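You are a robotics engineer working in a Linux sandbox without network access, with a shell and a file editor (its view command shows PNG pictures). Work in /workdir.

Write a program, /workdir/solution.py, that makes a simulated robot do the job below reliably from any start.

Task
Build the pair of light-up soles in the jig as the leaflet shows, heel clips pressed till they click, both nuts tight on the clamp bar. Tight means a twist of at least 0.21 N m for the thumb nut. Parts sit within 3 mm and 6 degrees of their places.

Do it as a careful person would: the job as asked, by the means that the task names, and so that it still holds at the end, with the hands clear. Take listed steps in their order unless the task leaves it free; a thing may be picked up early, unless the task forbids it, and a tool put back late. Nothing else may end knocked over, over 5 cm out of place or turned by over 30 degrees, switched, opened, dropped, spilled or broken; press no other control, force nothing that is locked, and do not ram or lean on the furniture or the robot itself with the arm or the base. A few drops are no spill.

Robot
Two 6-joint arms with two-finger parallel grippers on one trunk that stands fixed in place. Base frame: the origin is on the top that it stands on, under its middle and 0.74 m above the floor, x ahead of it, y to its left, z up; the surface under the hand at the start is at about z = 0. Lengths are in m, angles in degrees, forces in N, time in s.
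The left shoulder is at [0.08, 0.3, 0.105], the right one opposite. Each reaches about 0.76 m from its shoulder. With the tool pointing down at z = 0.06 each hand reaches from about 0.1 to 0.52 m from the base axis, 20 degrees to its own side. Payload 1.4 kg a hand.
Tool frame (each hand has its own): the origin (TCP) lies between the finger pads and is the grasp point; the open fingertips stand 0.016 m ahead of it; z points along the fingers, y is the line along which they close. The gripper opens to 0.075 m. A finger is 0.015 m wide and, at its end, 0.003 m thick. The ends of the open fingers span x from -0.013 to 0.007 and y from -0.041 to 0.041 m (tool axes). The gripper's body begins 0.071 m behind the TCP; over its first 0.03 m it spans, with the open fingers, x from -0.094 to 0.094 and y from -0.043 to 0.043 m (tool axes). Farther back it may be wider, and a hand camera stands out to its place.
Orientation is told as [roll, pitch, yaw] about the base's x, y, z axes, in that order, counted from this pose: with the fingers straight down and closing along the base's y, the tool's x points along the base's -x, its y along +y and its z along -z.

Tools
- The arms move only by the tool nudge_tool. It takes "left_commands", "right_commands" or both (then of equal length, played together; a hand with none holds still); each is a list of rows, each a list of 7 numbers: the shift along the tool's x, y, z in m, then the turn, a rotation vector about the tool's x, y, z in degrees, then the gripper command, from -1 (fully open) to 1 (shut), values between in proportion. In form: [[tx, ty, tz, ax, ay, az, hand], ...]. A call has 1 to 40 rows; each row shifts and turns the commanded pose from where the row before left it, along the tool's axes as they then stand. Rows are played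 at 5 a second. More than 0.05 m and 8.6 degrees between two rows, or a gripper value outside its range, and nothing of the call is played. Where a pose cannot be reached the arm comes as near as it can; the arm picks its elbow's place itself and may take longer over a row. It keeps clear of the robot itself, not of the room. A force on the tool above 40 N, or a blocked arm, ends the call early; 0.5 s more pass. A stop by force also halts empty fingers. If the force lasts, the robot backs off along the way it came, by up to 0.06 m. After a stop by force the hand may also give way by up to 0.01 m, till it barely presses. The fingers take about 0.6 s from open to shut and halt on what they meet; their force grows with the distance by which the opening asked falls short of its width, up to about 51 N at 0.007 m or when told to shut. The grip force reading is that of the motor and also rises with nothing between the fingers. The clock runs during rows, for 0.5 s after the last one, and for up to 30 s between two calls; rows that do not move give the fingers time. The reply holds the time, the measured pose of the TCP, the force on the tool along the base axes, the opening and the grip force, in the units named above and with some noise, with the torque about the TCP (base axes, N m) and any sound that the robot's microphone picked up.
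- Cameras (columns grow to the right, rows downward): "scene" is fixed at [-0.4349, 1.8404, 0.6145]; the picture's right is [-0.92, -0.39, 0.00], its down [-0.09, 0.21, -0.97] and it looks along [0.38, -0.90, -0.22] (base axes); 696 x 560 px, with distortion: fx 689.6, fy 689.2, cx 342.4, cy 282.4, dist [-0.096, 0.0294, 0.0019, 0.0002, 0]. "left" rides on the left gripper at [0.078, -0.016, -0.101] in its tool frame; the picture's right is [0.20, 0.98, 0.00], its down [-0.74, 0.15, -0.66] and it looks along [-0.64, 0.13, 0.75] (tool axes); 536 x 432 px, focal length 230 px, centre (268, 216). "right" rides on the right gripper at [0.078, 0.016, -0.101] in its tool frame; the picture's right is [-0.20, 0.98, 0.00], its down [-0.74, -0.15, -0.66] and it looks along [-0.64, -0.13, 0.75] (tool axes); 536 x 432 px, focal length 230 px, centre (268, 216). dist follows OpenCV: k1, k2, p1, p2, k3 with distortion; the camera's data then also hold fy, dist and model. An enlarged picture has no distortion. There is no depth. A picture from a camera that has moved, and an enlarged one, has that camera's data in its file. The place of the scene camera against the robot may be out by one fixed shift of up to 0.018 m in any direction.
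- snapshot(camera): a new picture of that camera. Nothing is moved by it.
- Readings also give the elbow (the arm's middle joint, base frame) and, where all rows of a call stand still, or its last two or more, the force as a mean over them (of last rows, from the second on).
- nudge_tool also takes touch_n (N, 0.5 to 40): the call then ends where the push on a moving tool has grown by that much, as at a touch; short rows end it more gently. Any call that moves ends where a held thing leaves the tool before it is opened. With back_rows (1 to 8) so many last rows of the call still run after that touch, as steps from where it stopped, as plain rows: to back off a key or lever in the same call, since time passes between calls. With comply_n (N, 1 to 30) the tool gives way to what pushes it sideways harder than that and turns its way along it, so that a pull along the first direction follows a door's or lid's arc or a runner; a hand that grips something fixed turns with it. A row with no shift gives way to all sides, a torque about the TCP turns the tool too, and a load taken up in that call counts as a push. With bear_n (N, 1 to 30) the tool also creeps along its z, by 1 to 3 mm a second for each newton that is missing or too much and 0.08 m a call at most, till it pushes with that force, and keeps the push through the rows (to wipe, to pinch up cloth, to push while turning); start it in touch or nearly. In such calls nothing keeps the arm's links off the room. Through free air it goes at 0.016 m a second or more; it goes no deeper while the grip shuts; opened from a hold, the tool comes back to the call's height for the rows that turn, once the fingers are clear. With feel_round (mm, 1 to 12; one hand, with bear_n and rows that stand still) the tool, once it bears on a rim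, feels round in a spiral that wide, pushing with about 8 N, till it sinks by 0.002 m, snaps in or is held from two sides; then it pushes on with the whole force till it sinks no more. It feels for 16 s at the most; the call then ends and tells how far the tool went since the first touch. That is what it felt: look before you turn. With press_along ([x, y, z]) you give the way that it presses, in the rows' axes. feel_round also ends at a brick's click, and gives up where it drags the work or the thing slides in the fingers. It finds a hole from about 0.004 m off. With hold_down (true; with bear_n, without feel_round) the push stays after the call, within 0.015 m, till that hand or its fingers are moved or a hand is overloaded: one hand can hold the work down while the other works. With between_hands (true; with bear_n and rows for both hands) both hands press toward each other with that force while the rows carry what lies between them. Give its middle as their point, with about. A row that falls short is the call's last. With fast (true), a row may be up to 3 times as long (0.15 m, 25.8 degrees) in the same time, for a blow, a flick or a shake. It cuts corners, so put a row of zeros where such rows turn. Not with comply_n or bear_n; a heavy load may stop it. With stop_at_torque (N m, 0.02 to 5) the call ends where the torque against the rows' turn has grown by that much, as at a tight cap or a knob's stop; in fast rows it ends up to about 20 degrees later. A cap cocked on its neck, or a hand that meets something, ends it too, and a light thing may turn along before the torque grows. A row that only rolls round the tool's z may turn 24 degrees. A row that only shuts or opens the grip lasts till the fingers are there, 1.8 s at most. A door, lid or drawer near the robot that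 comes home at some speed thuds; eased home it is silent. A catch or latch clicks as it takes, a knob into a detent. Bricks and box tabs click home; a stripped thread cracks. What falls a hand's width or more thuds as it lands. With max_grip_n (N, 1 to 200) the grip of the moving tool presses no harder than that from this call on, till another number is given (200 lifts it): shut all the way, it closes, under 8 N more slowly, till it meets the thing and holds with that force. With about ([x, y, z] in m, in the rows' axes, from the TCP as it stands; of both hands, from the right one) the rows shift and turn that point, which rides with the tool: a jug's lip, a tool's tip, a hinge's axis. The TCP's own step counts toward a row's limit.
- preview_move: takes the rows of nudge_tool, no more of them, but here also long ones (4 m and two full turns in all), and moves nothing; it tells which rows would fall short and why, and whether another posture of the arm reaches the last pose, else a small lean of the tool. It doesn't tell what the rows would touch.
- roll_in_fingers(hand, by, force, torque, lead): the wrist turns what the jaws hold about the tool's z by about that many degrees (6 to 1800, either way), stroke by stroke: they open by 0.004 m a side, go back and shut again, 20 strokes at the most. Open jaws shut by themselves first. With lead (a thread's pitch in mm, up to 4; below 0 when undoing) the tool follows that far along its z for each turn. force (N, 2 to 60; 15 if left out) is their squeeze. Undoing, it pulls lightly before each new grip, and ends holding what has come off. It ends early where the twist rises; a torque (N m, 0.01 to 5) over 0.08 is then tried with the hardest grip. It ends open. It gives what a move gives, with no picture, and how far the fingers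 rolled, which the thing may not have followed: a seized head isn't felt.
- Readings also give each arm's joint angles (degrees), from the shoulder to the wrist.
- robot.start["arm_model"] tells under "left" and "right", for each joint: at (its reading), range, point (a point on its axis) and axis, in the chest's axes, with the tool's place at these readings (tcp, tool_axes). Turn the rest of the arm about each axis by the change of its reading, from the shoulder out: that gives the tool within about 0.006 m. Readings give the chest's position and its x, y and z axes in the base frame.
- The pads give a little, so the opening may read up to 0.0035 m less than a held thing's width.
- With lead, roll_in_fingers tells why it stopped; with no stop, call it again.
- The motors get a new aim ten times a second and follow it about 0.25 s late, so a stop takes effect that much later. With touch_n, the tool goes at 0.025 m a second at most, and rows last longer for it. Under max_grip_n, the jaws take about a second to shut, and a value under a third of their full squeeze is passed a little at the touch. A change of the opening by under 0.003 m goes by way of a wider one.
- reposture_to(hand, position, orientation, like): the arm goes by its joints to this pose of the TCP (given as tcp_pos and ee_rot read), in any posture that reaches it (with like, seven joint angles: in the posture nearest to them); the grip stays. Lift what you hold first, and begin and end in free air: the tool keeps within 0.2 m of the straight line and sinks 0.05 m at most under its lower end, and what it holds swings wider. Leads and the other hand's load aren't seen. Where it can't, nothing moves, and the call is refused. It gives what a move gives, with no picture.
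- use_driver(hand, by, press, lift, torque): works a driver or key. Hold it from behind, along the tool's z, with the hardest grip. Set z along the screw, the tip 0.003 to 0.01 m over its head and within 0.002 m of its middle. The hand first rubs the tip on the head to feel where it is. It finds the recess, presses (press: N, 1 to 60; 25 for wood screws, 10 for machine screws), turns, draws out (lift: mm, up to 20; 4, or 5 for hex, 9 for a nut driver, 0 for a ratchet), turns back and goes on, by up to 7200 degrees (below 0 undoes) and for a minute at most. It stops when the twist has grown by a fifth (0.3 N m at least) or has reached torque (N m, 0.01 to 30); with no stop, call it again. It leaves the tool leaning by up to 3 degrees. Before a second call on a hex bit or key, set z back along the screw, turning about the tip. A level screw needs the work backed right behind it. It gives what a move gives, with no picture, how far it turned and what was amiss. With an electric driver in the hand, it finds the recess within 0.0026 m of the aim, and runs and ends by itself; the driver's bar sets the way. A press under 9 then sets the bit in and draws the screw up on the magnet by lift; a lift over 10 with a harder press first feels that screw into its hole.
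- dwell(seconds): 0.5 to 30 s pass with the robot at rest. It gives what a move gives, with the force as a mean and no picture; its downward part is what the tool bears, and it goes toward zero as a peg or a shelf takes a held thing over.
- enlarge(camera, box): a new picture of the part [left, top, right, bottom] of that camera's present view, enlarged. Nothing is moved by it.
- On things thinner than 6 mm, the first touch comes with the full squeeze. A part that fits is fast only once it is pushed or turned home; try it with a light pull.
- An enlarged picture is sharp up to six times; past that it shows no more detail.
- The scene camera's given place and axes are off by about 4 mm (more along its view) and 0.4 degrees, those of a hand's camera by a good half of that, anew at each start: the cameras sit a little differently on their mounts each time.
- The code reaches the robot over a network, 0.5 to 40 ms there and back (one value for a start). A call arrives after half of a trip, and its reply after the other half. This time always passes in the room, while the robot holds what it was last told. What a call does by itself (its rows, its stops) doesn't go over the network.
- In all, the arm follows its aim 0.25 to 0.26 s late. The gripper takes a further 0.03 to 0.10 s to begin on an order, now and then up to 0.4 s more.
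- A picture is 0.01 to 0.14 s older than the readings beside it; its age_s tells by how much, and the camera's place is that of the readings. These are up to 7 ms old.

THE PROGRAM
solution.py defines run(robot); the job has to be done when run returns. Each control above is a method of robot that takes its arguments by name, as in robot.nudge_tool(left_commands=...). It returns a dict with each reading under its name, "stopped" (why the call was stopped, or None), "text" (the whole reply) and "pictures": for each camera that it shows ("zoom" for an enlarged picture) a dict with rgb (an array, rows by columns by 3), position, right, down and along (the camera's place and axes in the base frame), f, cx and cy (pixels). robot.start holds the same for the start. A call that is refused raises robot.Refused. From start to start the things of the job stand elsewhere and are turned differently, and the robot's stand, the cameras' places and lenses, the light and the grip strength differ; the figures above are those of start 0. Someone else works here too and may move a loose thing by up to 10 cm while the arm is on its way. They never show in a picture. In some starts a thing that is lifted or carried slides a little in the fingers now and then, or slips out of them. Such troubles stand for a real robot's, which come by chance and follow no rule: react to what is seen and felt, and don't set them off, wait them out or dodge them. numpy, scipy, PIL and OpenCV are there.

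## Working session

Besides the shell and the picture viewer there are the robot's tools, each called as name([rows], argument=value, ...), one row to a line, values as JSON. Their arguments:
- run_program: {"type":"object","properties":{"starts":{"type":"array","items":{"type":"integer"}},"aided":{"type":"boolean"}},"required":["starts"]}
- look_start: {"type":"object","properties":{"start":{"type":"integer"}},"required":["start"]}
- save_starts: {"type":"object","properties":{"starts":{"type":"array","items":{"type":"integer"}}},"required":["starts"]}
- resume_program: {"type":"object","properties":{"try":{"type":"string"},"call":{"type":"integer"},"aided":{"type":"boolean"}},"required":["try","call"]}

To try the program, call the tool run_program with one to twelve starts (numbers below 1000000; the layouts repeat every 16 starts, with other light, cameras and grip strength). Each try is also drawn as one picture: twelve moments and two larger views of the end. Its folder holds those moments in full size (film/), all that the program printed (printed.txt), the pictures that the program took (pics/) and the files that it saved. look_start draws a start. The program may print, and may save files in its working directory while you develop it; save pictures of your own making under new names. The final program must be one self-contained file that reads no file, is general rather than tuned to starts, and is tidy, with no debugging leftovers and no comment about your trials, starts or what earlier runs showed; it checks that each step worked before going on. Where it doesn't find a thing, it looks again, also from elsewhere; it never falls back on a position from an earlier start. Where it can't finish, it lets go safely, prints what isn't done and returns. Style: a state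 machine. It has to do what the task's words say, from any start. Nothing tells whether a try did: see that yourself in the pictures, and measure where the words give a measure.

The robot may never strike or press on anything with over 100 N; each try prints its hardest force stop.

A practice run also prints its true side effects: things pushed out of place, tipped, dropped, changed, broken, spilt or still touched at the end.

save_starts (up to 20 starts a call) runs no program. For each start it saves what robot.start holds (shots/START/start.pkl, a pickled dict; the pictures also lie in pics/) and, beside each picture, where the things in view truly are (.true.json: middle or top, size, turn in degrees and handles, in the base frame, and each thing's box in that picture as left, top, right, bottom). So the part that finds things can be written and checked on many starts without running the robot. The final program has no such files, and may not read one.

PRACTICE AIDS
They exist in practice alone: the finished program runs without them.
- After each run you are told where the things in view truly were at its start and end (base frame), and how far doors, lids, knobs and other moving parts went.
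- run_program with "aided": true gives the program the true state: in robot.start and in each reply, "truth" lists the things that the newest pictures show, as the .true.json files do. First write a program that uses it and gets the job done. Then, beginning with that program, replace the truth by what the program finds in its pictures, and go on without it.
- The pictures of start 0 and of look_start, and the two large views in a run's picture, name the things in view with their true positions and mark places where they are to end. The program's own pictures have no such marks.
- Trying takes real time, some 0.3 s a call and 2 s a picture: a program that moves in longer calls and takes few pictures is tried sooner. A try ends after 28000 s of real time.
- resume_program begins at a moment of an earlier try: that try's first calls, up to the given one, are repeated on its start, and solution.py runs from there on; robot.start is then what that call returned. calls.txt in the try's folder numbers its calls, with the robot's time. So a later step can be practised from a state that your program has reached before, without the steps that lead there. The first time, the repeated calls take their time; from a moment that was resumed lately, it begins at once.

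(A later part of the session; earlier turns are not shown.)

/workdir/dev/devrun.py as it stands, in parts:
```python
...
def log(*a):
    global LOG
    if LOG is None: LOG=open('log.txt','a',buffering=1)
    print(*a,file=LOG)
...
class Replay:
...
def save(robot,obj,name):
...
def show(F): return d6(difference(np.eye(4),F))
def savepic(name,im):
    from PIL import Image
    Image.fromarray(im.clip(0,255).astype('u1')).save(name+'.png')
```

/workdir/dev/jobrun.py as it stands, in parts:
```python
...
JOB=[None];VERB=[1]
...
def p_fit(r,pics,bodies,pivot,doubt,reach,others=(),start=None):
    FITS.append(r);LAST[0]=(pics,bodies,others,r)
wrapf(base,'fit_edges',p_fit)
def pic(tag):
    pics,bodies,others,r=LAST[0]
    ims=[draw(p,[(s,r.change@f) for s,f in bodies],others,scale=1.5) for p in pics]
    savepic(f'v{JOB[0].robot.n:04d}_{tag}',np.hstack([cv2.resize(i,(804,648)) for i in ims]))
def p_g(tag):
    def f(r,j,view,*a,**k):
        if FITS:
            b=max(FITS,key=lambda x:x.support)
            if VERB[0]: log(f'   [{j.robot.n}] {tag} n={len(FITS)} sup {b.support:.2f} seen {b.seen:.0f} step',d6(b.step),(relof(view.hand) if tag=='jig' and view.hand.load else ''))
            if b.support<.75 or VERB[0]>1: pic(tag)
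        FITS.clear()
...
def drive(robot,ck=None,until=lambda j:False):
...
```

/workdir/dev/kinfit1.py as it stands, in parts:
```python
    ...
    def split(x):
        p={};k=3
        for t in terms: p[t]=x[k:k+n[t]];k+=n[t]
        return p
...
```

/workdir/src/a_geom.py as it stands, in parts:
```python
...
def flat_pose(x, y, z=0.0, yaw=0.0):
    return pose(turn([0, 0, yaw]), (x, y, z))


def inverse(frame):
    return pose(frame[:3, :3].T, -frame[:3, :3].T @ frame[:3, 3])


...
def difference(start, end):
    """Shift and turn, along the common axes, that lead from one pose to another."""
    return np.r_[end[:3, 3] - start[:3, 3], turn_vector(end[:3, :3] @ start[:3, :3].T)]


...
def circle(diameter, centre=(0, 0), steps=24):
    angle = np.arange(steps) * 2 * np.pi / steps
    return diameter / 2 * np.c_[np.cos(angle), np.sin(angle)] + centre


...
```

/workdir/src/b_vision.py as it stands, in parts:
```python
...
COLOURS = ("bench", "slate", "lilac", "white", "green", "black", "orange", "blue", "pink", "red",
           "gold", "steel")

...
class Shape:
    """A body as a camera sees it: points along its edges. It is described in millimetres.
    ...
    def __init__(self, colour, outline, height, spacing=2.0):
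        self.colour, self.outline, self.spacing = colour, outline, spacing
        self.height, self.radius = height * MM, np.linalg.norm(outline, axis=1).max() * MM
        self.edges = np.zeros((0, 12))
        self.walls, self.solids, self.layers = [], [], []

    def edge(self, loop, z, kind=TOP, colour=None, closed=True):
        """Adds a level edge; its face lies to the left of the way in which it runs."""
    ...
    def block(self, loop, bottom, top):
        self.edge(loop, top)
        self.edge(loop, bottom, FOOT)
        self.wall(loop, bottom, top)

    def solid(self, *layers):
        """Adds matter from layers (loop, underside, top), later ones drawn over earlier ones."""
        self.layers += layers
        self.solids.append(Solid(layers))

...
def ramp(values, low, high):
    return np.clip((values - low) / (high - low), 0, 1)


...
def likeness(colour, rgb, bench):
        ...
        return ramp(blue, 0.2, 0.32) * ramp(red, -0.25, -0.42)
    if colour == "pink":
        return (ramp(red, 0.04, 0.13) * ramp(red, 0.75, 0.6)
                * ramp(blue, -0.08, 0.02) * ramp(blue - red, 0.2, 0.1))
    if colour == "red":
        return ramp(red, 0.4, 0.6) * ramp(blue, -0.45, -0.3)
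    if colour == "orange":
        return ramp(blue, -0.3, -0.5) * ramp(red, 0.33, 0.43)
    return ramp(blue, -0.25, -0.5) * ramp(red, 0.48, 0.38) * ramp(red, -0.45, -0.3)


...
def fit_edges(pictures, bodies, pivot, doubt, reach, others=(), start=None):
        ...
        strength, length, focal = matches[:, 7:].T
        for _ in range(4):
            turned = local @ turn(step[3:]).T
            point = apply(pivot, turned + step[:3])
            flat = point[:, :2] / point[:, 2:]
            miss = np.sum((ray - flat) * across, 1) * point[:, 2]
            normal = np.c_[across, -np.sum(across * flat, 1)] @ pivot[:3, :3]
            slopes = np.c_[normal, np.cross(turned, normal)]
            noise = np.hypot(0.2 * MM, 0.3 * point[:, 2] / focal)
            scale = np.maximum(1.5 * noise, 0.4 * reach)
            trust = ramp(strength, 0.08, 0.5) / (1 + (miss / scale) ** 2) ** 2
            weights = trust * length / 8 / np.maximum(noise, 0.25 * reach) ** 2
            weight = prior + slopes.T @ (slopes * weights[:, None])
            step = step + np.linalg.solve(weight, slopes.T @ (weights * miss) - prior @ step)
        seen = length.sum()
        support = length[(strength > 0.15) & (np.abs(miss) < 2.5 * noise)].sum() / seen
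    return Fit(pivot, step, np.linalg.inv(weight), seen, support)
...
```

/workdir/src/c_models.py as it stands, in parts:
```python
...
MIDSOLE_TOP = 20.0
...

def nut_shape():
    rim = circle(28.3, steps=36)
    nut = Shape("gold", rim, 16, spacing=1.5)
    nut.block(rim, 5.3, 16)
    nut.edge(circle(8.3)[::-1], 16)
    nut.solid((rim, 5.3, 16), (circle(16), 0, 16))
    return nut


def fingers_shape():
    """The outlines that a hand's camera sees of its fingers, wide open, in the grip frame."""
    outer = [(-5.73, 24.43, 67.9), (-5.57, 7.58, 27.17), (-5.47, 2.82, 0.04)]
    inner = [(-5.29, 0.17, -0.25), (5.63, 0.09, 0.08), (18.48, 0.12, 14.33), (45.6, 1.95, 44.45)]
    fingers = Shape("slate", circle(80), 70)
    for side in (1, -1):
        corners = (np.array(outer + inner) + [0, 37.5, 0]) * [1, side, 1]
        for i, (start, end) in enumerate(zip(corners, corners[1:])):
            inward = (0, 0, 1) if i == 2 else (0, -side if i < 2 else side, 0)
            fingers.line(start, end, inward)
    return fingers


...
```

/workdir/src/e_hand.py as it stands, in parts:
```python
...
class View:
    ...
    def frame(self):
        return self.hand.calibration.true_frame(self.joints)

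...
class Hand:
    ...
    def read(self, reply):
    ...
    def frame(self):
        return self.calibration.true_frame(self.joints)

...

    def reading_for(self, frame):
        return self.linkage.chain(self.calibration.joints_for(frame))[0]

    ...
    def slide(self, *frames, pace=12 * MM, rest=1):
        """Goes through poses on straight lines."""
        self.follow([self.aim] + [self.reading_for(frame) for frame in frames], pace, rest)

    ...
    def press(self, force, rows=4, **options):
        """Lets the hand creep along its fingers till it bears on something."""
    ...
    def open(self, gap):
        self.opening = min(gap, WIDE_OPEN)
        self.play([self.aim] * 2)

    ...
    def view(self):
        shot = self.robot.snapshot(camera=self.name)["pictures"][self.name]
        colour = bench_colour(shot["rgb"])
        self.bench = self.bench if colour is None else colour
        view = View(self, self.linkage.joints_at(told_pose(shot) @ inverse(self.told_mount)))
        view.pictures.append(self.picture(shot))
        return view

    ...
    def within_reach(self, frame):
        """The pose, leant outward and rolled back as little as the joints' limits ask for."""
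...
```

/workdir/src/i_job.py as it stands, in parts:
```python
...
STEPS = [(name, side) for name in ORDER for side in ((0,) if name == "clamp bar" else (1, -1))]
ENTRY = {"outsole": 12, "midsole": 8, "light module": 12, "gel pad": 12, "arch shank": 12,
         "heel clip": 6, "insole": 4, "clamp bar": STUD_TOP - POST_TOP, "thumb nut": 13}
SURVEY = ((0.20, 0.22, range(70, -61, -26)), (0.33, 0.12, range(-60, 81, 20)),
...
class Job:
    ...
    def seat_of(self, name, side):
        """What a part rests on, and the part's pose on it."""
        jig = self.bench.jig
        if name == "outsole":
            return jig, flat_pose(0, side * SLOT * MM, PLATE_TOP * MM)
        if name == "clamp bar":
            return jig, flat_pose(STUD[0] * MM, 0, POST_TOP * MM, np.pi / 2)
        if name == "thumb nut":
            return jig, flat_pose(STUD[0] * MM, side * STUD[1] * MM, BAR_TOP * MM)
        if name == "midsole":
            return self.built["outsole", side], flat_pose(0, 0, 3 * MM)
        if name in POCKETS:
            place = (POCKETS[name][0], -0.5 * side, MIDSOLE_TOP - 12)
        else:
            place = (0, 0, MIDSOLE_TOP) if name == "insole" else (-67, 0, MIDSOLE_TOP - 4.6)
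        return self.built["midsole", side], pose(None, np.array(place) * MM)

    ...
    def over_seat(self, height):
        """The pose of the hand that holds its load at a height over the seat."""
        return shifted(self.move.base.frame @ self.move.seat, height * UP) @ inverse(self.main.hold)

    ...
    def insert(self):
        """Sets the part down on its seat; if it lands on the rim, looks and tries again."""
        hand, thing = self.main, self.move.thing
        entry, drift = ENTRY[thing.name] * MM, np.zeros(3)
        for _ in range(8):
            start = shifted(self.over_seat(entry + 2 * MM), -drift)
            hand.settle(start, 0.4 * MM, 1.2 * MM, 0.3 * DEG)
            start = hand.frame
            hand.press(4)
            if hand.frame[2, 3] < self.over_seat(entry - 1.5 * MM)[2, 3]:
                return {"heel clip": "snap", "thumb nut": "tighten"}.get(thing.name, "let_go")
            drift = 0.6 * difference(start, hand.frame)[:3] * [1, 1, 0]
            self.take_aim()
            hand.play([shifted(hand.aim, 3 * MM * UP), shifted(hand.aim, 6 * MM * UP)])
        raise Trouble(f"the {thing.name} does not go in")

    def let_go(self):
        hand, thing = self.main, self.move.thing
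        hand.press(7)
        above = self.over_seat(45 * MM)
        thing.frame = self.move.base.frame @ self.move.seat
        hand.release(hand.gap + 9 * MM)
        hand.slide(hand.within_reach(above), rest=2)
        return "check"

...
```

```bash
cd /workdir/runs/017_start0; grep -vE "max_grip" log.txt | cut -c1-170 | tail -62; ls ck* v*|tr '\n' ' '
```

```text
== check ('midsole', 1) 
   [160] gauge jig z1.5 sup 0.98 seen 1129 step [-0.52  0.39 -0.15  0.03  0.01  0.14]
   [160] gauge midsole z4 sup 1.00 seen 992 step [ 0.11 -0.72  0.54  0.01 -0.02 -0.24]
   [160] gauge midsole z0.4 sup 0.99 seen 992 step [ 0.14 -0.74  0.49 -0.01 -0.05 -0.23]
== choose ('arch shank', 1) 
== approach ('arch shank', 1) left [188. -76.   0.] thing [356.04 148.62   0.     0.     0.   152.74] grasp [  0.    0.    5.5   0.    0.  180. ] gap 36.0
   [164] spot n=1 sup 0.96 seen 140 step [-0.18  1.97 -0.97 -0.25  0.01  0.18] 
== grip ('arch shank', 1) 
   [166] settled [-0.05 -0.63 -0.79  0.06  0.13  0.13]
   [168] settled [-0.5  -0.11  0.53 -0.07 -0.13  0.13]
== ferry ('arch shank', 1) 
   [173] l {'bear_n': 3} at [188.71 -76.58   4.09   0.14   0.1  180.  ] F [-0.7  0.7  5.6] gap 16.7 
== choose ('arch shank', 1) 
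== approach ('arch shank', 1) right final thing [188.1  -76.59   0.     0.     0.     0.07] grasp [0.  0.  5.5 0.  0.  0. ] gap 36.0
   [181] spot n=1 sup 0.89 seen 142 step [ 0.77 -2.2  -1.29 -0.21 -0.11 -0.28] 
== grip ('arch shank', 1) 
   [184] settled [-0.03  0.66 -0.17 -0.07  0.1  -0.01]
   [187] settled [-0.29 -0.13 -0.73 -0.06  0.   -0.01]
== fit ('arch shank', 1) 
   [192] load n=5 sup 0.80 seen 68 step [ 1.13 -0.07 -0.04 -0.01 -0.4   0.09] 
   [192] gauge jig z1.5 sup 1.00 seen 1322 step [ 0.45 -0.69  0.37 -0.03 -0.03 -0.1 ]
   [192] gauge midsole z0.4 sup 0.97 seen 560 step [ 0.   -0.02  0.41  0.01 -0.   -0.02]
        -> rel [-0.05  0.54 37.16  0.02 -0.92 -0.11]
   [195] load n=5 sup 0.82 seen 68 step [-0.08  0.06  0.17  0.03  0.59 -0.1 ] 
   [195] gauge jig z1.5 sup 0.99 seen 1241 step [-0.1   0.26 -0.22  0.07  0.02 -0.07]
   [195] gauge midsole z0.4 sup 0.98 seen 496 step [-0.06  0.02  0.44  0.   -0.04  0.04]
        -> rel [ 0.99 -0.71 18.56 -0.    0.53  0.25]
== insert ('arch shank', 1) 
   [201] settled [-0.39  0.13 -0.37  0.19  0.04  0.23]
   [202] r {'bear_n': 4} rel [ 0.11  0.45  6.96  0.38 -0.26  0.13] F [0.5 0.1 2.5] gap 16.9 
== let_go ('arch shank', 1) 
   [203] r {'bear_n': 7} rel [ 0.36  0.27  6.81  0.47 -0.36  0.13] F [1.  0.7 6. ] gap 16.9 
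== check ('arch shank', 1) 
   [208] gauge jig z1.5 sup 0.99 seen 1286 step [ 0.12 -0.22  0.1  -0.1  -0.04  0.05]
   [208] gauge midsole z0.4 sup 0.99 seen 663 step [ 0.12 -1.    0.47 -0.   -0.05  0.17]
   [208] gauge arch shank z4 sup 0.81 seen 118 step [-1.26 -0.47  2.45 -1.84 -0.26 -0.06]
   [208] gauge arch shank z0.4 sup 0.91 seen 119 step [-0.38 -0.34  0.08 -0.01  0.01 -0.09]
== choose ('heel clip', 1) 
== approach ('heel clip', 1) right [172. -76. 135.] thing [ 391.31 -461.56    0.     -0.     -0.   -176.57] grasp [   6.55   31.32   11.     -0.     -0.   -174.21] gap 20
   [211] spot n=1 sup 0.91 seen 450 step [ 0.5  -0.3   0.36  0.73  0.2  -0.46] 
== grip ('heel clip', 1) 
   [215] settled [ 1.01 -0.38 -0.94  0.    0.04  0.14]
   [217] settled [ 0.    0.03  0.34  0.02 -0.06  0.04]
== ferry ('heel clip', 1) 
   [222] r {'bear_n': 3} at [145.53 -93.28  10.21   0.04   0.05 -39.32] F [ 0.8 -0.2  4.2] gap 3.0 
== choose ('heel clip', 1) 
== approach ('heel clip', 1) right final thing [171.89 -75.44   0.     0.     0.   134.84] grasp [12.  0.  7.  0.  0.  0.] gap 75.0
   [228] spot n=1 sup 0.90 seen 466 step [-2.83  2.19  0.09 -0.36 -0.23 -5.68] 
== grip ('heel clip', 1) 
   [230] settled [-0.08  0.09 -0.82  0.08 -0.04  0.12]
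   [231] settled [-0.42  0.12  0.63  0.22 -0.06  0.13]
== fit ('heel clip', 1) 
   [236] load n=5 sup 0.70 seen 355 step [-3.31 -0.08 -0.27  0.2  -0.02  0.67] 
   [236] gauge jig z1.5 sup 0.98 seen 1411 step [ 0.21 -0.23 -0.1   0.08  0.02 -0.1 ]
   [236] gauge midsole z0.4 sup 0.96 seen 938 step [-0.26 -0.03  0.53 -0.04 -0.05 -0.04]
        -> rel [-3.52 -0.42 29.83  0.2   0.13  1.  ]
   [239] load n=5 sup 0.72 seen 355 step [-0.01  0.04  0.04  0.14 -0.05  0.16] 
   [239] gauge jig z1.5 sup 0.99 seen 1270 step [ 0.19  0.1  -0.2  -0.05  0.01 -0.  ]
   [239] gauge midsole z0.4 sup 0.99 seen 768 step [-0.03 -0.04  0.52 -0.   -0.05  0.01]
        -> rel [-0.46 -0.31 12.8   0.08 -0.18  0.14]
ck_160_approach.pkl ck_160_choose.pkl ck_164_grip.pkl ck_170_ferry.pkl ck_176_approach.pkl ck_176_choose.pkl ck_181_grip.pkl ck_189_fit.pkl ck_195_insert.pkl ck_202_let_go.pkl ck_206_check.pkl ck_208_approach.pkl ck_208_choose.pkl ck_211_grip.pkl ck_219_ferry.pkl ck_225_approach.pkl ck_225_choose.pkl ck_228_grip.pkl ck_233_fit.pkl ck_239_insert.pkl v0160_jig1.5.png v0160_midsole0.4.png v0160_midsole4.png v0164_spot.png v0181_spot.png v0192_jig1.5.png v0192_load.png v0192_midsole0.4.png v0195_jig1.5.png v0195_load.png v0195_midsole0.4.png v0208_jig1.5.png v0208_midsole0.4.png v0208_shank0.4.png v0208_shank4.png v0211_spot.png v0228_spot.png v0236_jig1.5.png v0236_load.png v0236_midsole0.4.png v0239_jig1.5.png v0239_load.png v0239_midsole0.4.png 
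```

View /workdir/runs/017_start0/v0239_load.png

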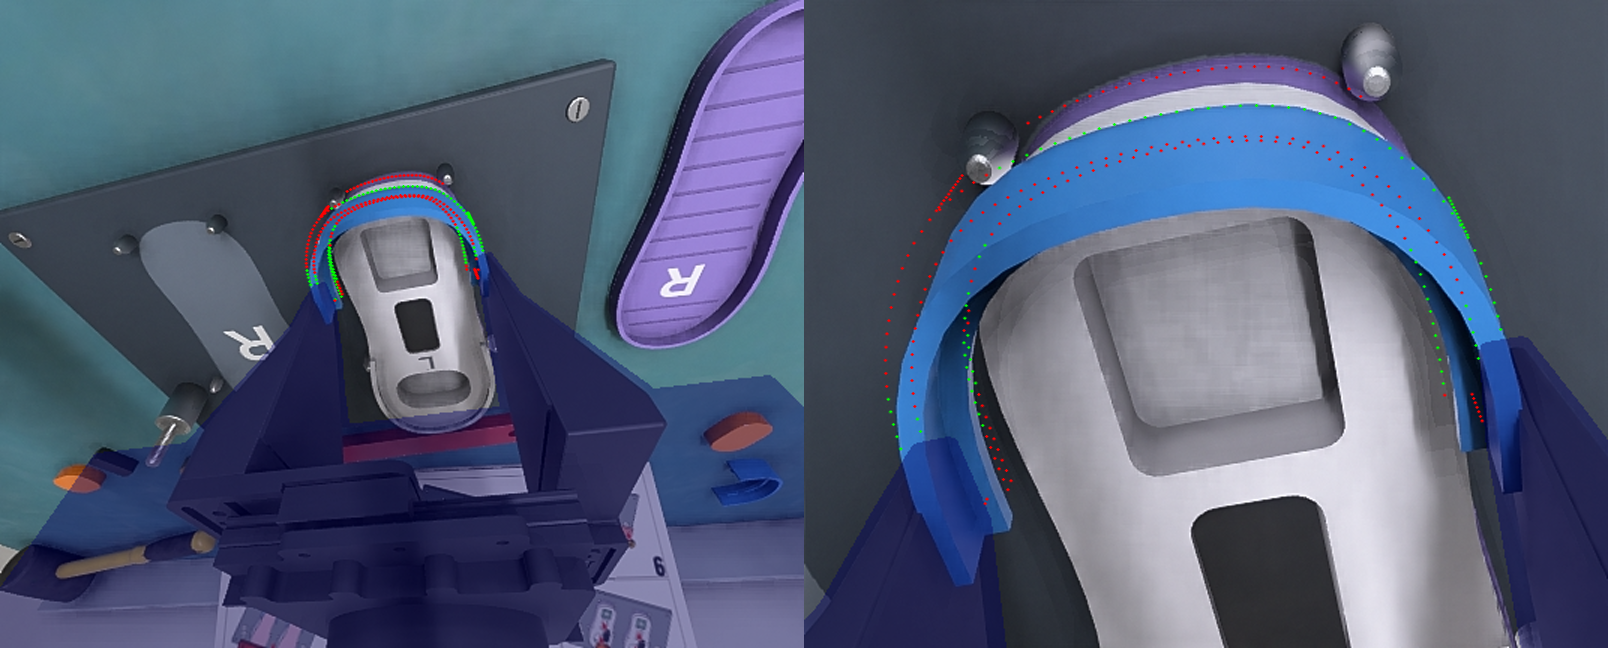

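```bash
cd /workdir; python - <<'E'
p='dev/jobrun.py';s=open(p).read()
s=s.replace("FITS.append(r);LAST[0]=(pics,bodies,others,r)","FITS.append(r);LAST[0]=r.all=(pics,bodies,others,r)")
s=s.replace("            if b.support<.75 or VERB[0]>1: pic(tag)","            LAST[0]=b.all\n            if b.support<.75 or VERB[0]>1: pic(tag)")
s+='''
def offline(run,ck,**k):
    """replays a run's trace from a checkpoint, in tmp/off"""
    os.makedirs('/workdir/tmp/off',exist_ok=True);os.chdir('/workdir/tmp/off');os.system('rm -f *')
    try: return drive(Replay(run,int(ck.split('_')[0])),f'{run}/ck_{ck}.pkl',**k)
    except EndOfTrace as e: print('end of trace',e);return JOB[0]
'''
open(p,'w').write(s)
E
cat > dev/off.py <<'E'
from jobrun import *
VERB[0]=2
offline(sys.argv[1],sys.argv[2],until=lambda j:j.robot.n>=int(sys.argv[3]))
print(open('log.txt').read()[-3000:]);print([f for f in sorted(os.listdir('.')) if f[0]=='v'])
E
python dev/off.py 017_start0 233_fit 239
```

```text
== fit ('outsole', -1) 
   [236] load n=5 sup 0.70 seen 355 step [-3.31 -0.08 -0.27  0.2  -0.02  0.67] 
   [236] gauge jig z1.5 sup 0.98 seen 1411 step [ 0.21 -0.23 -0.1   0.08  0.02 -0.1 ]
   [236] gauge midsole z0.4 sup 0.96 seen 938 step [-0.26 -0.03  0.53 -0.04 -0.05 -0.04]
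        -> rel [-3.52 -0.42 29.83  0.2   0.13  1.  ]
   [239] load n=5 sup 0.72 seen 355 step [-0.01  0.04  0.04  0.14 -0.05  0.16] 
   [239] gauge jig z1.5 sup 0.99 seen 1270 step [ 0.19  0.1  -0.2  -0.05  0.01 -0.  ]
   [239] gauge midsole z0.4 sup 0.99 seen 768 step [-0.03 -0.04  0.52 -0.   -0.05  0.01]
        -> rel [-0.46 -0.31 12.8   0.08 -0.18  0.14]

['v0236_jig1.5.png', 'v0236_load.png', 'v0236_midsole0.4.png', 'v0239_jig1.5.png', 'v0239_load.png', 'v0239_midsole0.4.png']
```

View /workdir/tmp/off/v0239_load.png

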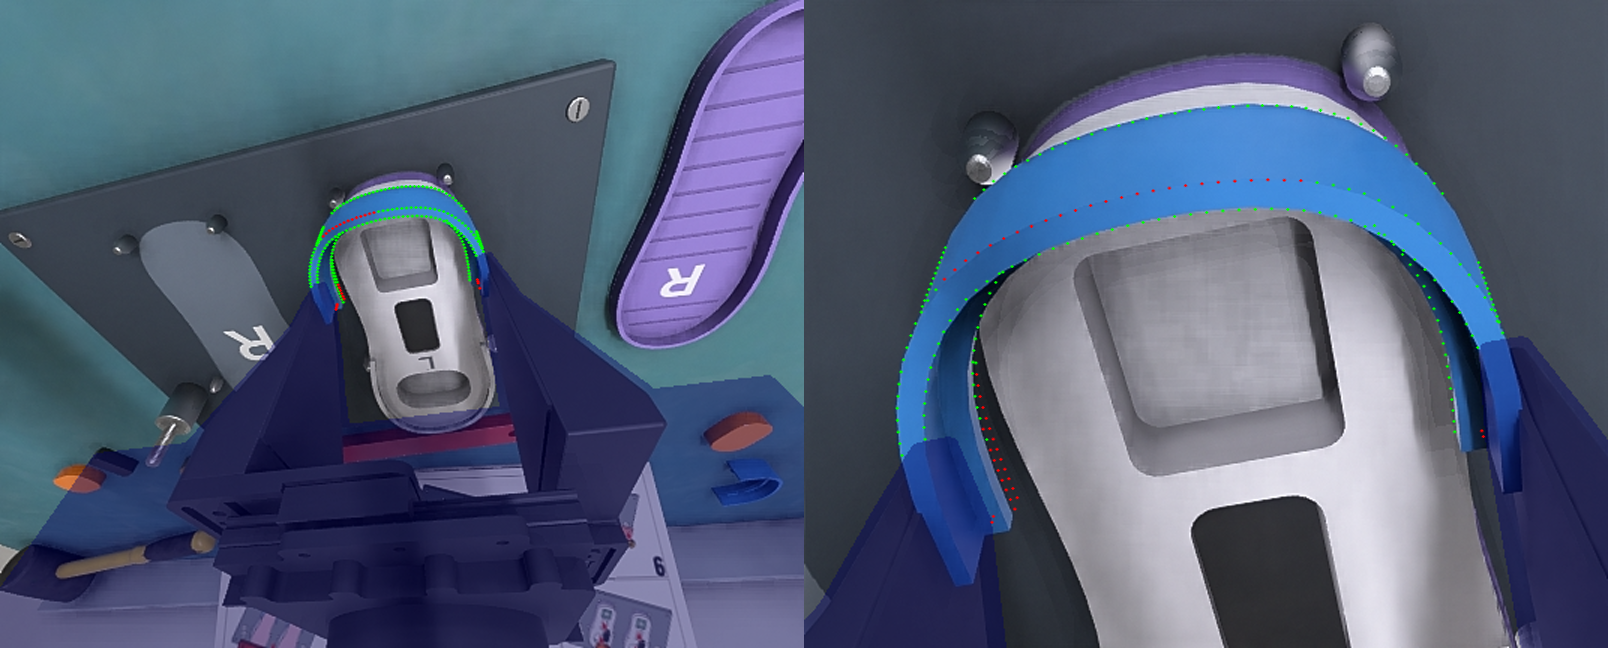

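```bash
cd /workdir; python - <<'E'
p='src/i_job.py';s=open(p).read()
s=s.replace("flat_pose(0, side * SLOT * MM, PLATE_TOP * MM)","flat_pose(0, side * SLOT * MM, (PLATE_TOP + 0.3) * MM)")
s=s.replace('flat_pose(0, 0, 3 * MM)\n        if name in POCKETS','flat_pose(0, 0, 3.2 * MM)\n        if name in POCKETS')
s=s.replace('''    def let_go(self):''','''    def snap(self):
        hand = self.main
        for force in (8, 14, 20, 26):
            hand.press(force)
            if hand.heard("click"):
                break
        return "let_go"

    def tighten(self):
        hand = self.main
        for _ in range(4):
            reply = hand.read(self.robot.roll_in_fingers(hand=hand.name, by=1800, force=15, torque=0.3, lead=1.25))
            hand.aim = hand.reading
            log(reply['text']);log(show(inverse(self.over_seat(0))@hand.frame))
            savepic(f'nut{self.robot.n}',hand.view().pictures[0].rgb)
            if reply["stopped"]:
                break
        hand.load, hand.opening = None, WIDE_OPEN / 2
        hand.slide(hand.within_reach(self.over_seat(45 * MM)), rest=2)
        return "check"

    def let_go(self):''')
open(p,'w').write(s)
p='src/e_hand.py';s=open(p).read()
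s=s.replace('''    def reading_for(''','''    def heard(self, sound):
        return sound in self.reply["text"]

    def reading_for(''')
open(p,'w').write(s)
E
cat > solution.py <<'E'
import sys
sys.path.insert(0,'/workdir/dev')
from jobrun import *
base.log=log;base.show=show;base.savepic=savepic
def run(robot):
    base.STEPS[:]=[('outsole',1),('midsole',1),('arch shank',1),('heel clip',1),('insole',1),('clamp bar',0),('thumb nut',1),('thumb nut',-1)]
    VERB[0]=2
    drive(robot,'017_start0/ck_239_insert.pkl',until=lambda j:j.step==('thumb nut',-1))
E
```

```text
(no output)
```

resume_program(try="017_start0", call=239)

```text
start 0: the program ran to its end; ended at 633 s after 128 calls; force stops 0; side effects: sole nut0 is still touched; picture: runs/018_start0/film.png
truly, at the start (base frame, m): lilac outsole middle [0.305, -0.354, 0.006], turned -86.0 degrees; white midsole middle [0.184, 0.166, 0.012], turned -92.0 degrees; light module middle [0.473, 0.02, 0.006], turned -175.0 degrees; arch shank middle [0.345, 0.146, 0.006], turned -118.0 degrees; gel pad middle [0.519, 0.146, 0.006], turned 153.0 degrees; pink insole middle [0.256, 0.271, 0.02], turned -98.0 degrees; lilac outsole middle [0.305, 0.054, 0.006], turned -93.0 degrees; white midsole middle [0.244, -0.461, 0.012], turned -93.0 degrees; light module middle [0.423, -0.654, 0.006], turned 19.0 degrees; arch shank middle [0.455, -0.421, 0.006], turned -66.0 degrees; gel pad middle [0.478, -0.483, 0.006], turned 105.0 degrees; pink insole middle [0.289, -0.556, 0.02], turned -90.0 degrees; clamp bar middle [0.476, -0.164, 0.006], turned -88.0 degrees; heel clip middle [0.617, 0.19, 0.01], turned -173.0 degrees; thumb nut middle [0.395, 0.238, 0.008], turned -64.0 degrees;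 heel clip middle [0.376, -0.463, 0.01], turned 93.0 degrees
truly, at the end (base frame, m): lilac outsole middle [0.33, -0.095, 0.018], turned -90.0 degrees; white midsole middle [0.329, -0.095, 0.027], turned -90.0 degrees; light module middle [0.473, 0.02, 0.006], turned -175.0 degrees; gel pad middle [0.519, 0.146, 0.006], turned 153.0 degrees; pink insole middle [0.329, -0.096, 0.038], turned -90.0 degrees; lilac outsole middle [0.305, 0.054, 0.006], turned -93.0 degrees; white midsole middle [0.244, -0.461, 0.012], turned -93.0 degrees; arch shank middle [0.455, -0.421, 0.006], turned -66.0 degrees; gel pad middle [0.478, -0.483, 0.006], turned 105.0 degrees; pink insole middle [0.289, -0.556, 0.02], turned -90.0 degrees; clamp bar middle [0.365, -0.15, 0.046], turned -90.0 degrees; heel clip middle [0.617, 0.19, 0.01], turned -173.0 degrees; thumb nut middle [0.363, -0.025, 0.076], turned -94.0 degrees; heel clip middle [0.263, -0.095, 0.038], turned -91.0 degrees; insole rest middle [0.256, 0.27, 0.009], turned -98.0 degrees; leaflet middle [0.633, -0.133, 0.133], turned -96.0 degrees
FAILED fit ('thumb nut', 1) the thumb nut does not sit right in the fingers
```

```bash
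cd /workdir/runs/018_start0; grep -vE "gauge jig.*sup (0.9|1.0)" log.txt | cut -c1-190 | head -120; ls ck* v*|tr '\n' ' '
```

```text
== insert ('heel clip', 1) 
   [243] settled [-0.07  0.01  0.35 -0.2   0.14 -0.05]
   [244] r {'bear_n': 4} rel [-0.01 -0.12 -1.55  0.08 -0.28  0.04] F [-0.3 -0.2  0.3] gap 65.1 
   [245] r {'bear_n': 4} rel [ 0.3   0.1  -3.22  0.17 -0.28  0.04] F [1.  0.  4.7] gap 65.1 heard: snap
== snap ('heel clip', 1) 
   [246] r {'bear_n': 8} rel [ 0.25  0.21 -3.47  0.47 -0.4  -0.06] F [ 2.3 -0.2  7.3] gap 65.1 
   [247] r {'bear_n': 14} rel [ 0.28  0.5  -3.51  0.76 -0.42 -0.05] F [ 2.8  1.3 11.6] gap 65.1 
   [248] r {'bear_n': 20} rel [-0.18  0.55 -3.41  1.42 -1.05 -0.05] F [ 2.3  0.4 15.3] gap 65.1 
   [249] r {'bear_n': 26} rel [ 0.2   0.37 -3.76  1.8  -1.47 -0.05] F [ 1.9  0.4 22.6] gap 65.1 
== let_go ('heel clip', 1) 
   [250] r {'bear_n': 7} rel [ 0.12  0.34 -3.27  1.71 -1.27 -0.05] F [-1.8 -1.4 11.4] gap 65.1 
== check ('heel clip', 1) 
   [255] gauge midsole z0.4 sup 0.95 seen 854 step [-0.61  0.58  0.52 -0.   -0.08 -0.14]
   [255] gauge heel clip z4 sup 0.86 seen 447 step [ 0.74 -0.55 -2.47  0.07 -0.14 -0.26]
   [255] gauge heel clip z0.4 sup 0.80 seen 444 step [ 0.3  -0.77 -0.68  0.02  0.02  0.89]
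== choose ('insole', 1) 
== approach ('insole', 1) left [ 140. -124.  -45.] thing [264.72 270.72  18.     0.     0.    -7.68] grasp [-18.     1.06  -1.     0.     0.     0.  ] gap 62.3
   [259] spot n=1 sup 1.00 seen 440 step [-0.58 -0.1  -0.38  0.25 -0.31 -0.18] 
== grip ('insole', 1) 
   [260] settled [ 0.34 -0.1   0.08  0.12  0.    0.14]
   [262] settled [ 0.5   0.34  0.35 -0.09  0.04 -0.06]
   [263] l {'max_grip_n': 200} at [246.33 274.6   16.46  -0.1    0.04  -8.06] F [-0.2  0.7  0.3] gap 49.9 
== ferry ('insole', 1) 
   [267] l {'bear_n': 3} at [ 127.93 -110.5     0.27   -0.21   -0.32  -44.84] F [ 0.2 -1.3  3.5] gap 49.9 
== choose ('insole', 1) 
== approach ('insole', 1) right final thing [ 139.97 -123.98    0.      0.      0.    -44.58] grasp [-18.     1.06  -1.     0.     0.     0.  ] gap 68.3
   [274] spot n=1 sup 1.00 seen 450 step [ 2.17 -0.61 -0.01  0.15 -0.25  0.26] 
== grip ('insole', 1) 
   [277] settled [-0.4  -0.21 -1.11 -0.22  0.09  0.08]
   [278] settled [ 0.28  0.35 -0.57  0.07 -0.06  0.1 ]
   [279] r {'bear_n': 2} at [ 129.02 -112.18    0.03    0.09   -0.04  -44.24] F [-0.3  0.   2.3] gap 68.2 
   [280] r {'max_grip_n': 200} at [ 128.64 -110.86    0.04    0.12    0.06  -44.13] F [-0.6  0.1  2.9] gap 49.5 
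== fit ('insole', 1) 
   [284] load n=1 sup 0.94 seen 248 step [-0.45  0.11  0.15  0.41 -0.37 -0.07] 
   [284] gauge midsole z0.4 sup 0.88 seen 34 step [ 0.1  -0.13  0.    0.    0.   -0.34]
        -> rel [-2.85  0.66 27.96  0.02  0.1   0.3 ]
   [287] load n=1 sup 1.00 seen 248 step [ 0.05 -0.01  0.01  0.13  0.04  0.  ] 
   [287] gauge midsole z0.4 sup 0.69 seen 32 step [-0.   -0.01  0.    0.   -0.   -0.  ]
        -> rel [ 0.03  0.61  9.37  0.36 -0.01 -0.02]
== insert ('insole', 1) 
   [293] settled [ 0.57  0.01 -0.15  0.07 -0.1  -0.12]
   [294] r {'bear_n': 4} rel [ 0.09 -0.27  1.06  0.07 -0.2  -0.13] F [0.8 1.4 3.6] gap 49.7 
== let_go ('insole', 1) 
   [295] r {'bear_n': 7} rel [ 0.02 -0.39  1.3   0.45 -0.71 -0.14] F [0.7 1.  6.2] gap 49.7 
== check ('insole', 1) 
   [300] gauge midsole z0.4 sup 0.97 seen 392 step [ 0.6   0.09  0.42  0.03 -0.06  0.1 ]
   [300] gauge insole z4 sup 0.98 seen 438 step [-0.42 -1.12  0.13  0.01 -0.33  0.56]
   [300] gauge insole z0.4 sup 0.97 seen 438 step [-0.44 -1.12  0.23 -0.01 -0.18  0.53]
== choose ('clamp bar', 0) 
== approach ('clamp bar', 0) right final thing [ 489.18 -161.9     0.      0.      0.     92.31] grasp [-56.   0.   3.   0.   0.   0.] gap 45.9
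   [303] spot n=1 sup 1.00 seen 504 step [-0.31  1.07  1.47  0.26 -0.56  0.08] 
== grip ('clamp bar', 0) 
   [307] settled [ 0.92 -0.11 -0.19  0.04 -0.19  0.1 ]
   [309] settled [ 0.17  0.08  0.12  0.04 -0.09  0.09]
   [310] r {'max_grip_n': 200} at [ 490.42 -218.93    3.2     0.04    0.29   92.4 ] F [-1.1 -0.3 -0.3] gap 27.7 
== fit ('clamp bar', 0) 
   [314] load n=1 sup 1.00 seen 261 step [ 0.12  0.08 -0.39 -0.03  0.28 -0.33] 
        -> rel [-3.14 -1.88 44.87  0.69  0.56 -0.38]
   [317] load n=1 sup 0.99 seen 264 step [ 0.04 -0.18 -0.59 -0.06  0.41 -0.1 ] 
        -> rel [-0.84  0.79 26.33  0.54  0.74 -0.28]
== insert ('clamp bar', 0) 
   [322] settled [-0.33  0.04  0.74  0.12  0.1  -0.11]
   [323] r {'bear_n': 4} rel [ 0.68 -0.26 25.95 -0.19 -0.21 -0.1 ] F [0.5 1.  2.4] gap 27.7 
   [325] load n=1 sup 1.00 seen 266 step [-0.17  0.01  0.14  0.04  0.98  0.02] 
        -> rel [ 1.23  0.52 25.39 -0.18  0.83  0.14]
   [328] settled [ 0.17 -0.26 -0.6   0.05  0.15  0.1 ]
   [329] r {'bear_n': 4} rel [-0.34 -1.03 17.42 -0.35 -0.23  0.11] F [ 0.6  0.5 -1.8] gap 27.7 
   [330] r {'bear_n': 4} rel [-0.18 -0.64  6.39 -0.45 -0.33  0.12] F [ 0.4  0.1 -2.9] gap 27.7 
   [331] r {'bear_n': 4} rel [-0.13 -0.76 -0.26 -0.55 -0.33  0.02] F [ 0.1 -0.2  2. ] gap 27.7 
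   [332] r {'bear_n': 4} rel [-0.34 -0.87 -0.35 -0.55 -0.33  0.02] F [0.5 1.2 3. ] gap 27.7 
== let_go ('clamp bar', 0) 
   [333] r {'bear_n': 7} rel [-0.41 -0.86 -0.26 -0.85 -0.42  0.02] F [1.9 1.6 4.8] gap 27.7 
== check ('clamp bar', 0) 
   [338] gauge clamp bar z4 sup 0.98 seen 524 step [ 0.47  0.15 -0.03 -2.66 -0.04  0.25]
   [338] gauge clamp bar z0.4 sup 0.98 seen 516 step [ 0.42  0.63  0.17 -0.02  0.03  0.24]
== choose ('thumb nut', 1) 
== approach ('thumb nut', 1) left [ 188.  -76. -135.] thing [404.16 240.57   0.     0.     0.    -0.09] grasp [ 0.   0.   5.5  0.   0.  30. ] gap 46.3
   [342] spot n=1 sup 0.88 seen 166 step [-2.6  -3.29  4.37  0.28 -0.13  0.96] 
== grip ('thumb nut', 1) 
   [343] settled [ 0.81 -0.23  1.1   0.35 -0.16 -0.03]
   [344] settled [ 0.48 -0.72  0.73  0.32 -0.3  -0.03]
   [345] l {'max_grip_n': 200} at [402.56 237.93   5.07   0.25  -0.06  30.35] F [0.5 0.2 0.3] gap 28.0 
== ferry ('thumb nut', 1) 
   [349] l {'bear_n': 3} at [ 188.71  -77.06    5.5    -0.24   -0.18 -104.83] F [ 0.1 -2.   3.5] gap 28.0 
== choose ('thumb nut', 1) 
== approach ('thumb nut', 1) right final thing [ 188.59  -77.5     0.     -0.     -0.   -134.8 ] grasp [  0.    0.    5.5   0.    0.  120. ] gap 46.3
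   [356] spot n=1 sup 0.88 seen 167 step [ 2.09 -1.06  4.49  0.48  0.19  0.02] 
== grip ('thumb nut', 1) 
   [358] settled [ 0.13  0.05 -0.64  0.23  0.1   0.  ]
   [359] settled [-0.15 -0.52  0.07  0.24  0.1   0.  ]
   [360] r {'max_grip_n': 200} at [187.72 -79.68   5.35   0.09  -0.04 -15.99] F [ 0.1 -0.6  0.6] gap 28.0 
== fit ('thumb nut', 1) 
   [364] load n=5 sup 0.62 seen 104 step [-0.13  0.27  1.73 -0.08 -1.47 -0.08] 
        -> rel [-2.56 -0.78 37.27  4.68 -0.66  0.1 ]
Traceback (most recent call last):
  File "/workdir/dev/jobrun.py", line 54, in drive
    job.state=job.advance() if hasattr(job,'advance') else getattr(job,job.state)()
                                                           ~~~~~~~~~~~~~~~~~~~~~~^^
  File "/workdir/src/i_job.py", line 256, in fit
    self.take_aim()
    ~~~~~~~~~~~~~^^
  File "/workdir/dev/jobrun.py", line 6, in g
    r=f(*a,**k);after(r,*a,**k);return r
  File "/workdir/src/i_job.py", line 246, in take_aim
    self.gauge_load(view)
    ~~~~~~~~~~~~~~~^^^^^^
  File "/workdir/dev/jobrun.py", line 6, in g
    r=f(*a,**k);after(r,*a,**k);return r
  File "/workdir/src/i_job.py", line 87, in gauge_load
    raise Trouble(f"the {hand.load.name} does not sit right in the fingers")
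base.Trouble: the thumb nut does not sit right in the fingers

ck_245_snap.pkl ck_249_let_go.pkl ck_253_check.pkl ck_255_approach.pkl ck_255_choose.pkl ck_259_grip.pkl ck_264_ferry.pkl ck_270_approach.pkl ck_270_choose.pkl ck_274_grip.pkl ck_281_fit.pkl ck_287_insert.pkl ck_294_let_go.pkl ck_298_check.pkl ck_300_approach.pkl ck_300_choose.pkl ck_303_grip.pkl ck_311_fit.pkl ck_317_insert.pkl ck_332_let_go.pkl ck_336_check.pkl ck_338_approach.pkl ck_338_choose.pkl ck_342_grip.pkl ck_346_ferry.pkl ck_352_approach.pkl ck_352_choose.pkl ck_356_grip.pkl ck_361_fit.pkl v0255_clip0.4.png v0255_clip4.png v0255_jig1.5.png v0255_midsole0.4.png v0259_spot.png v0274_spot.png v0284_jig1.5.png v0284_load.png v0284_midsole0.4.png v0287_jig1.5.png v0287_load.png v0287_midsole0.4.png v0300_insole0.4.png v0300_insole4.png v0300_jig1.5.png v0300_midsole0.4.png v0303_spot.png v0314_jig1.5.png v0314_load.png v0317_jig1.5.png v0317_load.png v0325_jig1.5.png v0325_load.png v0338_bar0.4.png v0338_bar4.png v0338_jig1.5.png v0342_spot.png v0356_spot.png v0364_jig1.5.png v0364_load.png v0367_fail.png 
```

```bash
cd /workdir/runs/018_start0; python - <<'E'
from PIL import Image
a=[Image.open(f) for f in ('v0342_spot.png','v0356_spot.png','v0364_load.png','v0367_fail.png')]
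im=Image.new('RGB',(1608,1296))
for i,x in enumerate(a): im.paste(x.crop((804,0,1608,648)),(804*(i%2),648*(i//2)))
im.save('/workdir/tmp/m.png')
E
```

```text
(no output)
```

View /workdir/tmp/m.png

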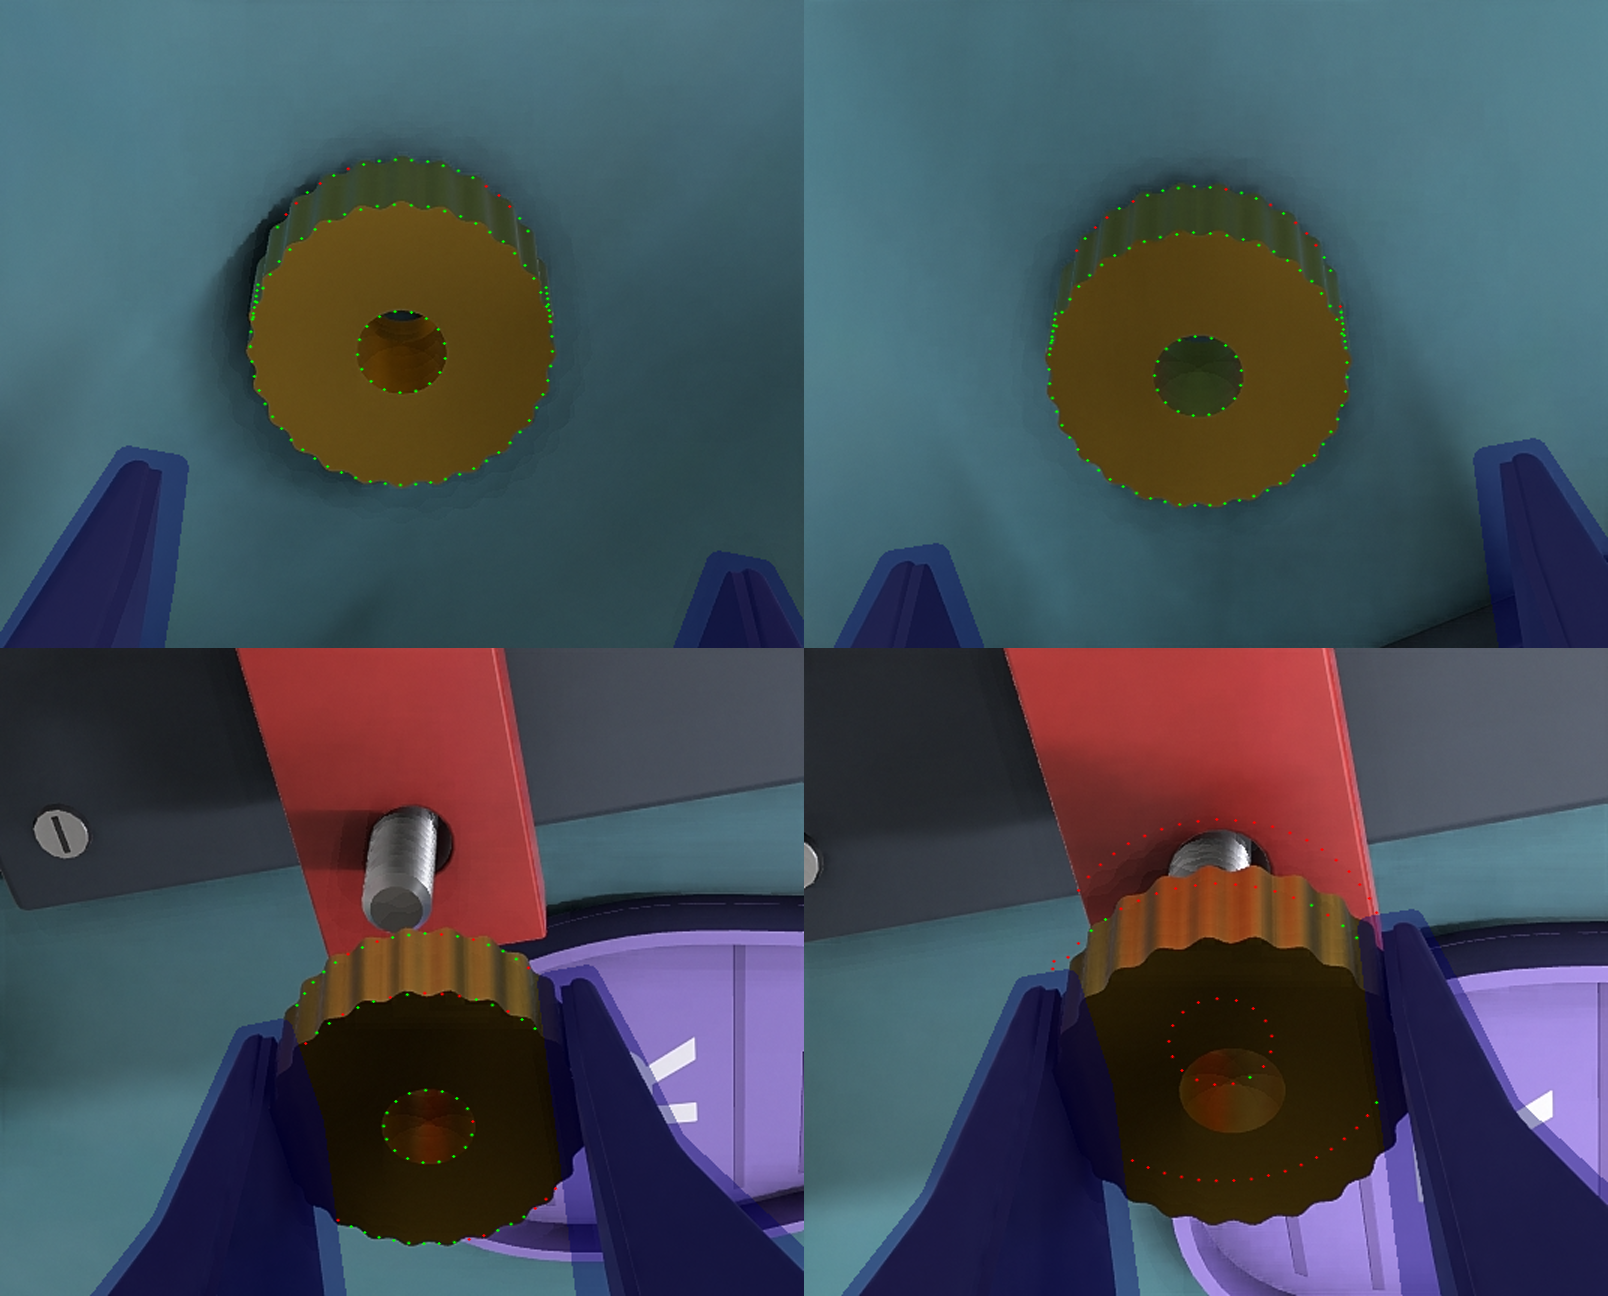

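```bash
cd /workdir; python - <<'E'
p='src/b_vision.py';s=open(p).read()
s=s.replace('''"gold", "steel")''','''"gold", "brass", "steel")''')
s=s.replace('''    return ramp(blue, -0.25, -0.5) * ramp(red, 0.48, 0.38) * ramp(red, -0.45, -0.3)''','''    brass = ramp(blue, -0.25, -0.5)
    return brass if colour == "brass" else brass * ramp(red, 0.48, 0.38) * ramp(red, -0.45, -0.3)''')
s=s.replace('''        self.walls, self.solids, self.layers = [], [], []
''','''        self.walls, self.solids, self.layers = [], [], []
        self.roughness = 0.2 * MM
''')
s=s.replace('noise = np.hypot(0.2 * MM, 0.3','noise = np.hypot(bodies[0][0].roughness, 0.3')
open(p,'w').write(s)
p='src/c_models.py';s=open(p).read()
a=s.index('def nut_shape');b=s.index('def fingers_shape')
s=s[:a]+'''def nut_shape():
    rim = circle(29.1, steps=36)
    nut = Shape("brass", rim, 16, spacing=1.0)
    nut.block(rim, 5.3, 16)
    nut.edge(circle(8.5)[::-1], 16)
    nut.solid((rim, 5.3, 16), (circle(16), 0, 16))
    nut.colour, nut.roughness = "gold", 0.35 * MM
    return nut


'''+s[b:]
open(p,'w').write(s)
p='src/i_job.py';s=open(p).read()
s=s.replace('(-67, 0, MIDSOLE_TOP - 4.6)','(-67, 0, MIDSOLE_TOP - 7.3)').replace('"heel clip": 6,','"heel clip": 8,')
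s=s.replace('''            if hand.frame[2, 3] < self.over_seat(entry - 1.5 * MM)[2, 3]:
''','''            miss = difference(self.over_seat(entry), hand.frame)
            if miss[2] < -1.5 * MM or (thing.name == "thumb nut" and np.linalg.norm(miss[:2]) < 0.7 * MM):
''')
open(p,'w').write(s)
E
python dev/off.py 018_start0 352_approach 356 | tail -3;python dev/off.py 018_start0 361_fit 367
```

```text
   [356] spot n=1 sup 0.89 seen 170 step [1.53 0.65 0.89 0.11 0.1  0.6 ] 

['v0356_spot.png']
== fit ('outsole', -1) 
   [364] load n=5 sup 0.64 seen 106 step [ 0.29  0.04  0.75 -0.01 -0.25 -0.01] 
   [364] gauge jig z1.5 sup 0.98 seen 404 step [ 0.84 -0.46  0.12  0.11 -0.11 -0.25]
        -> rel [-2.5  -0.35 36.31  3.59 -1.22  0.14]
   [367] load n=5 sup 0.52 seen 107 step [-0.09  0.05  0.09 -0.02 -0.22  0.01] 
   [367] gauge jig z1.5 sup 1.00 seen 401 step [-0.18 -0.08 -0.09  0.01 -0.11 -0.02]
        -> rel [-0.84  1.02 16.01  1.05 -0.65  0.08]

['v0364_jig1.5.png', 'v0364_load.png', 'v0367_jig1.5.png', 'v0367_load.png']
```

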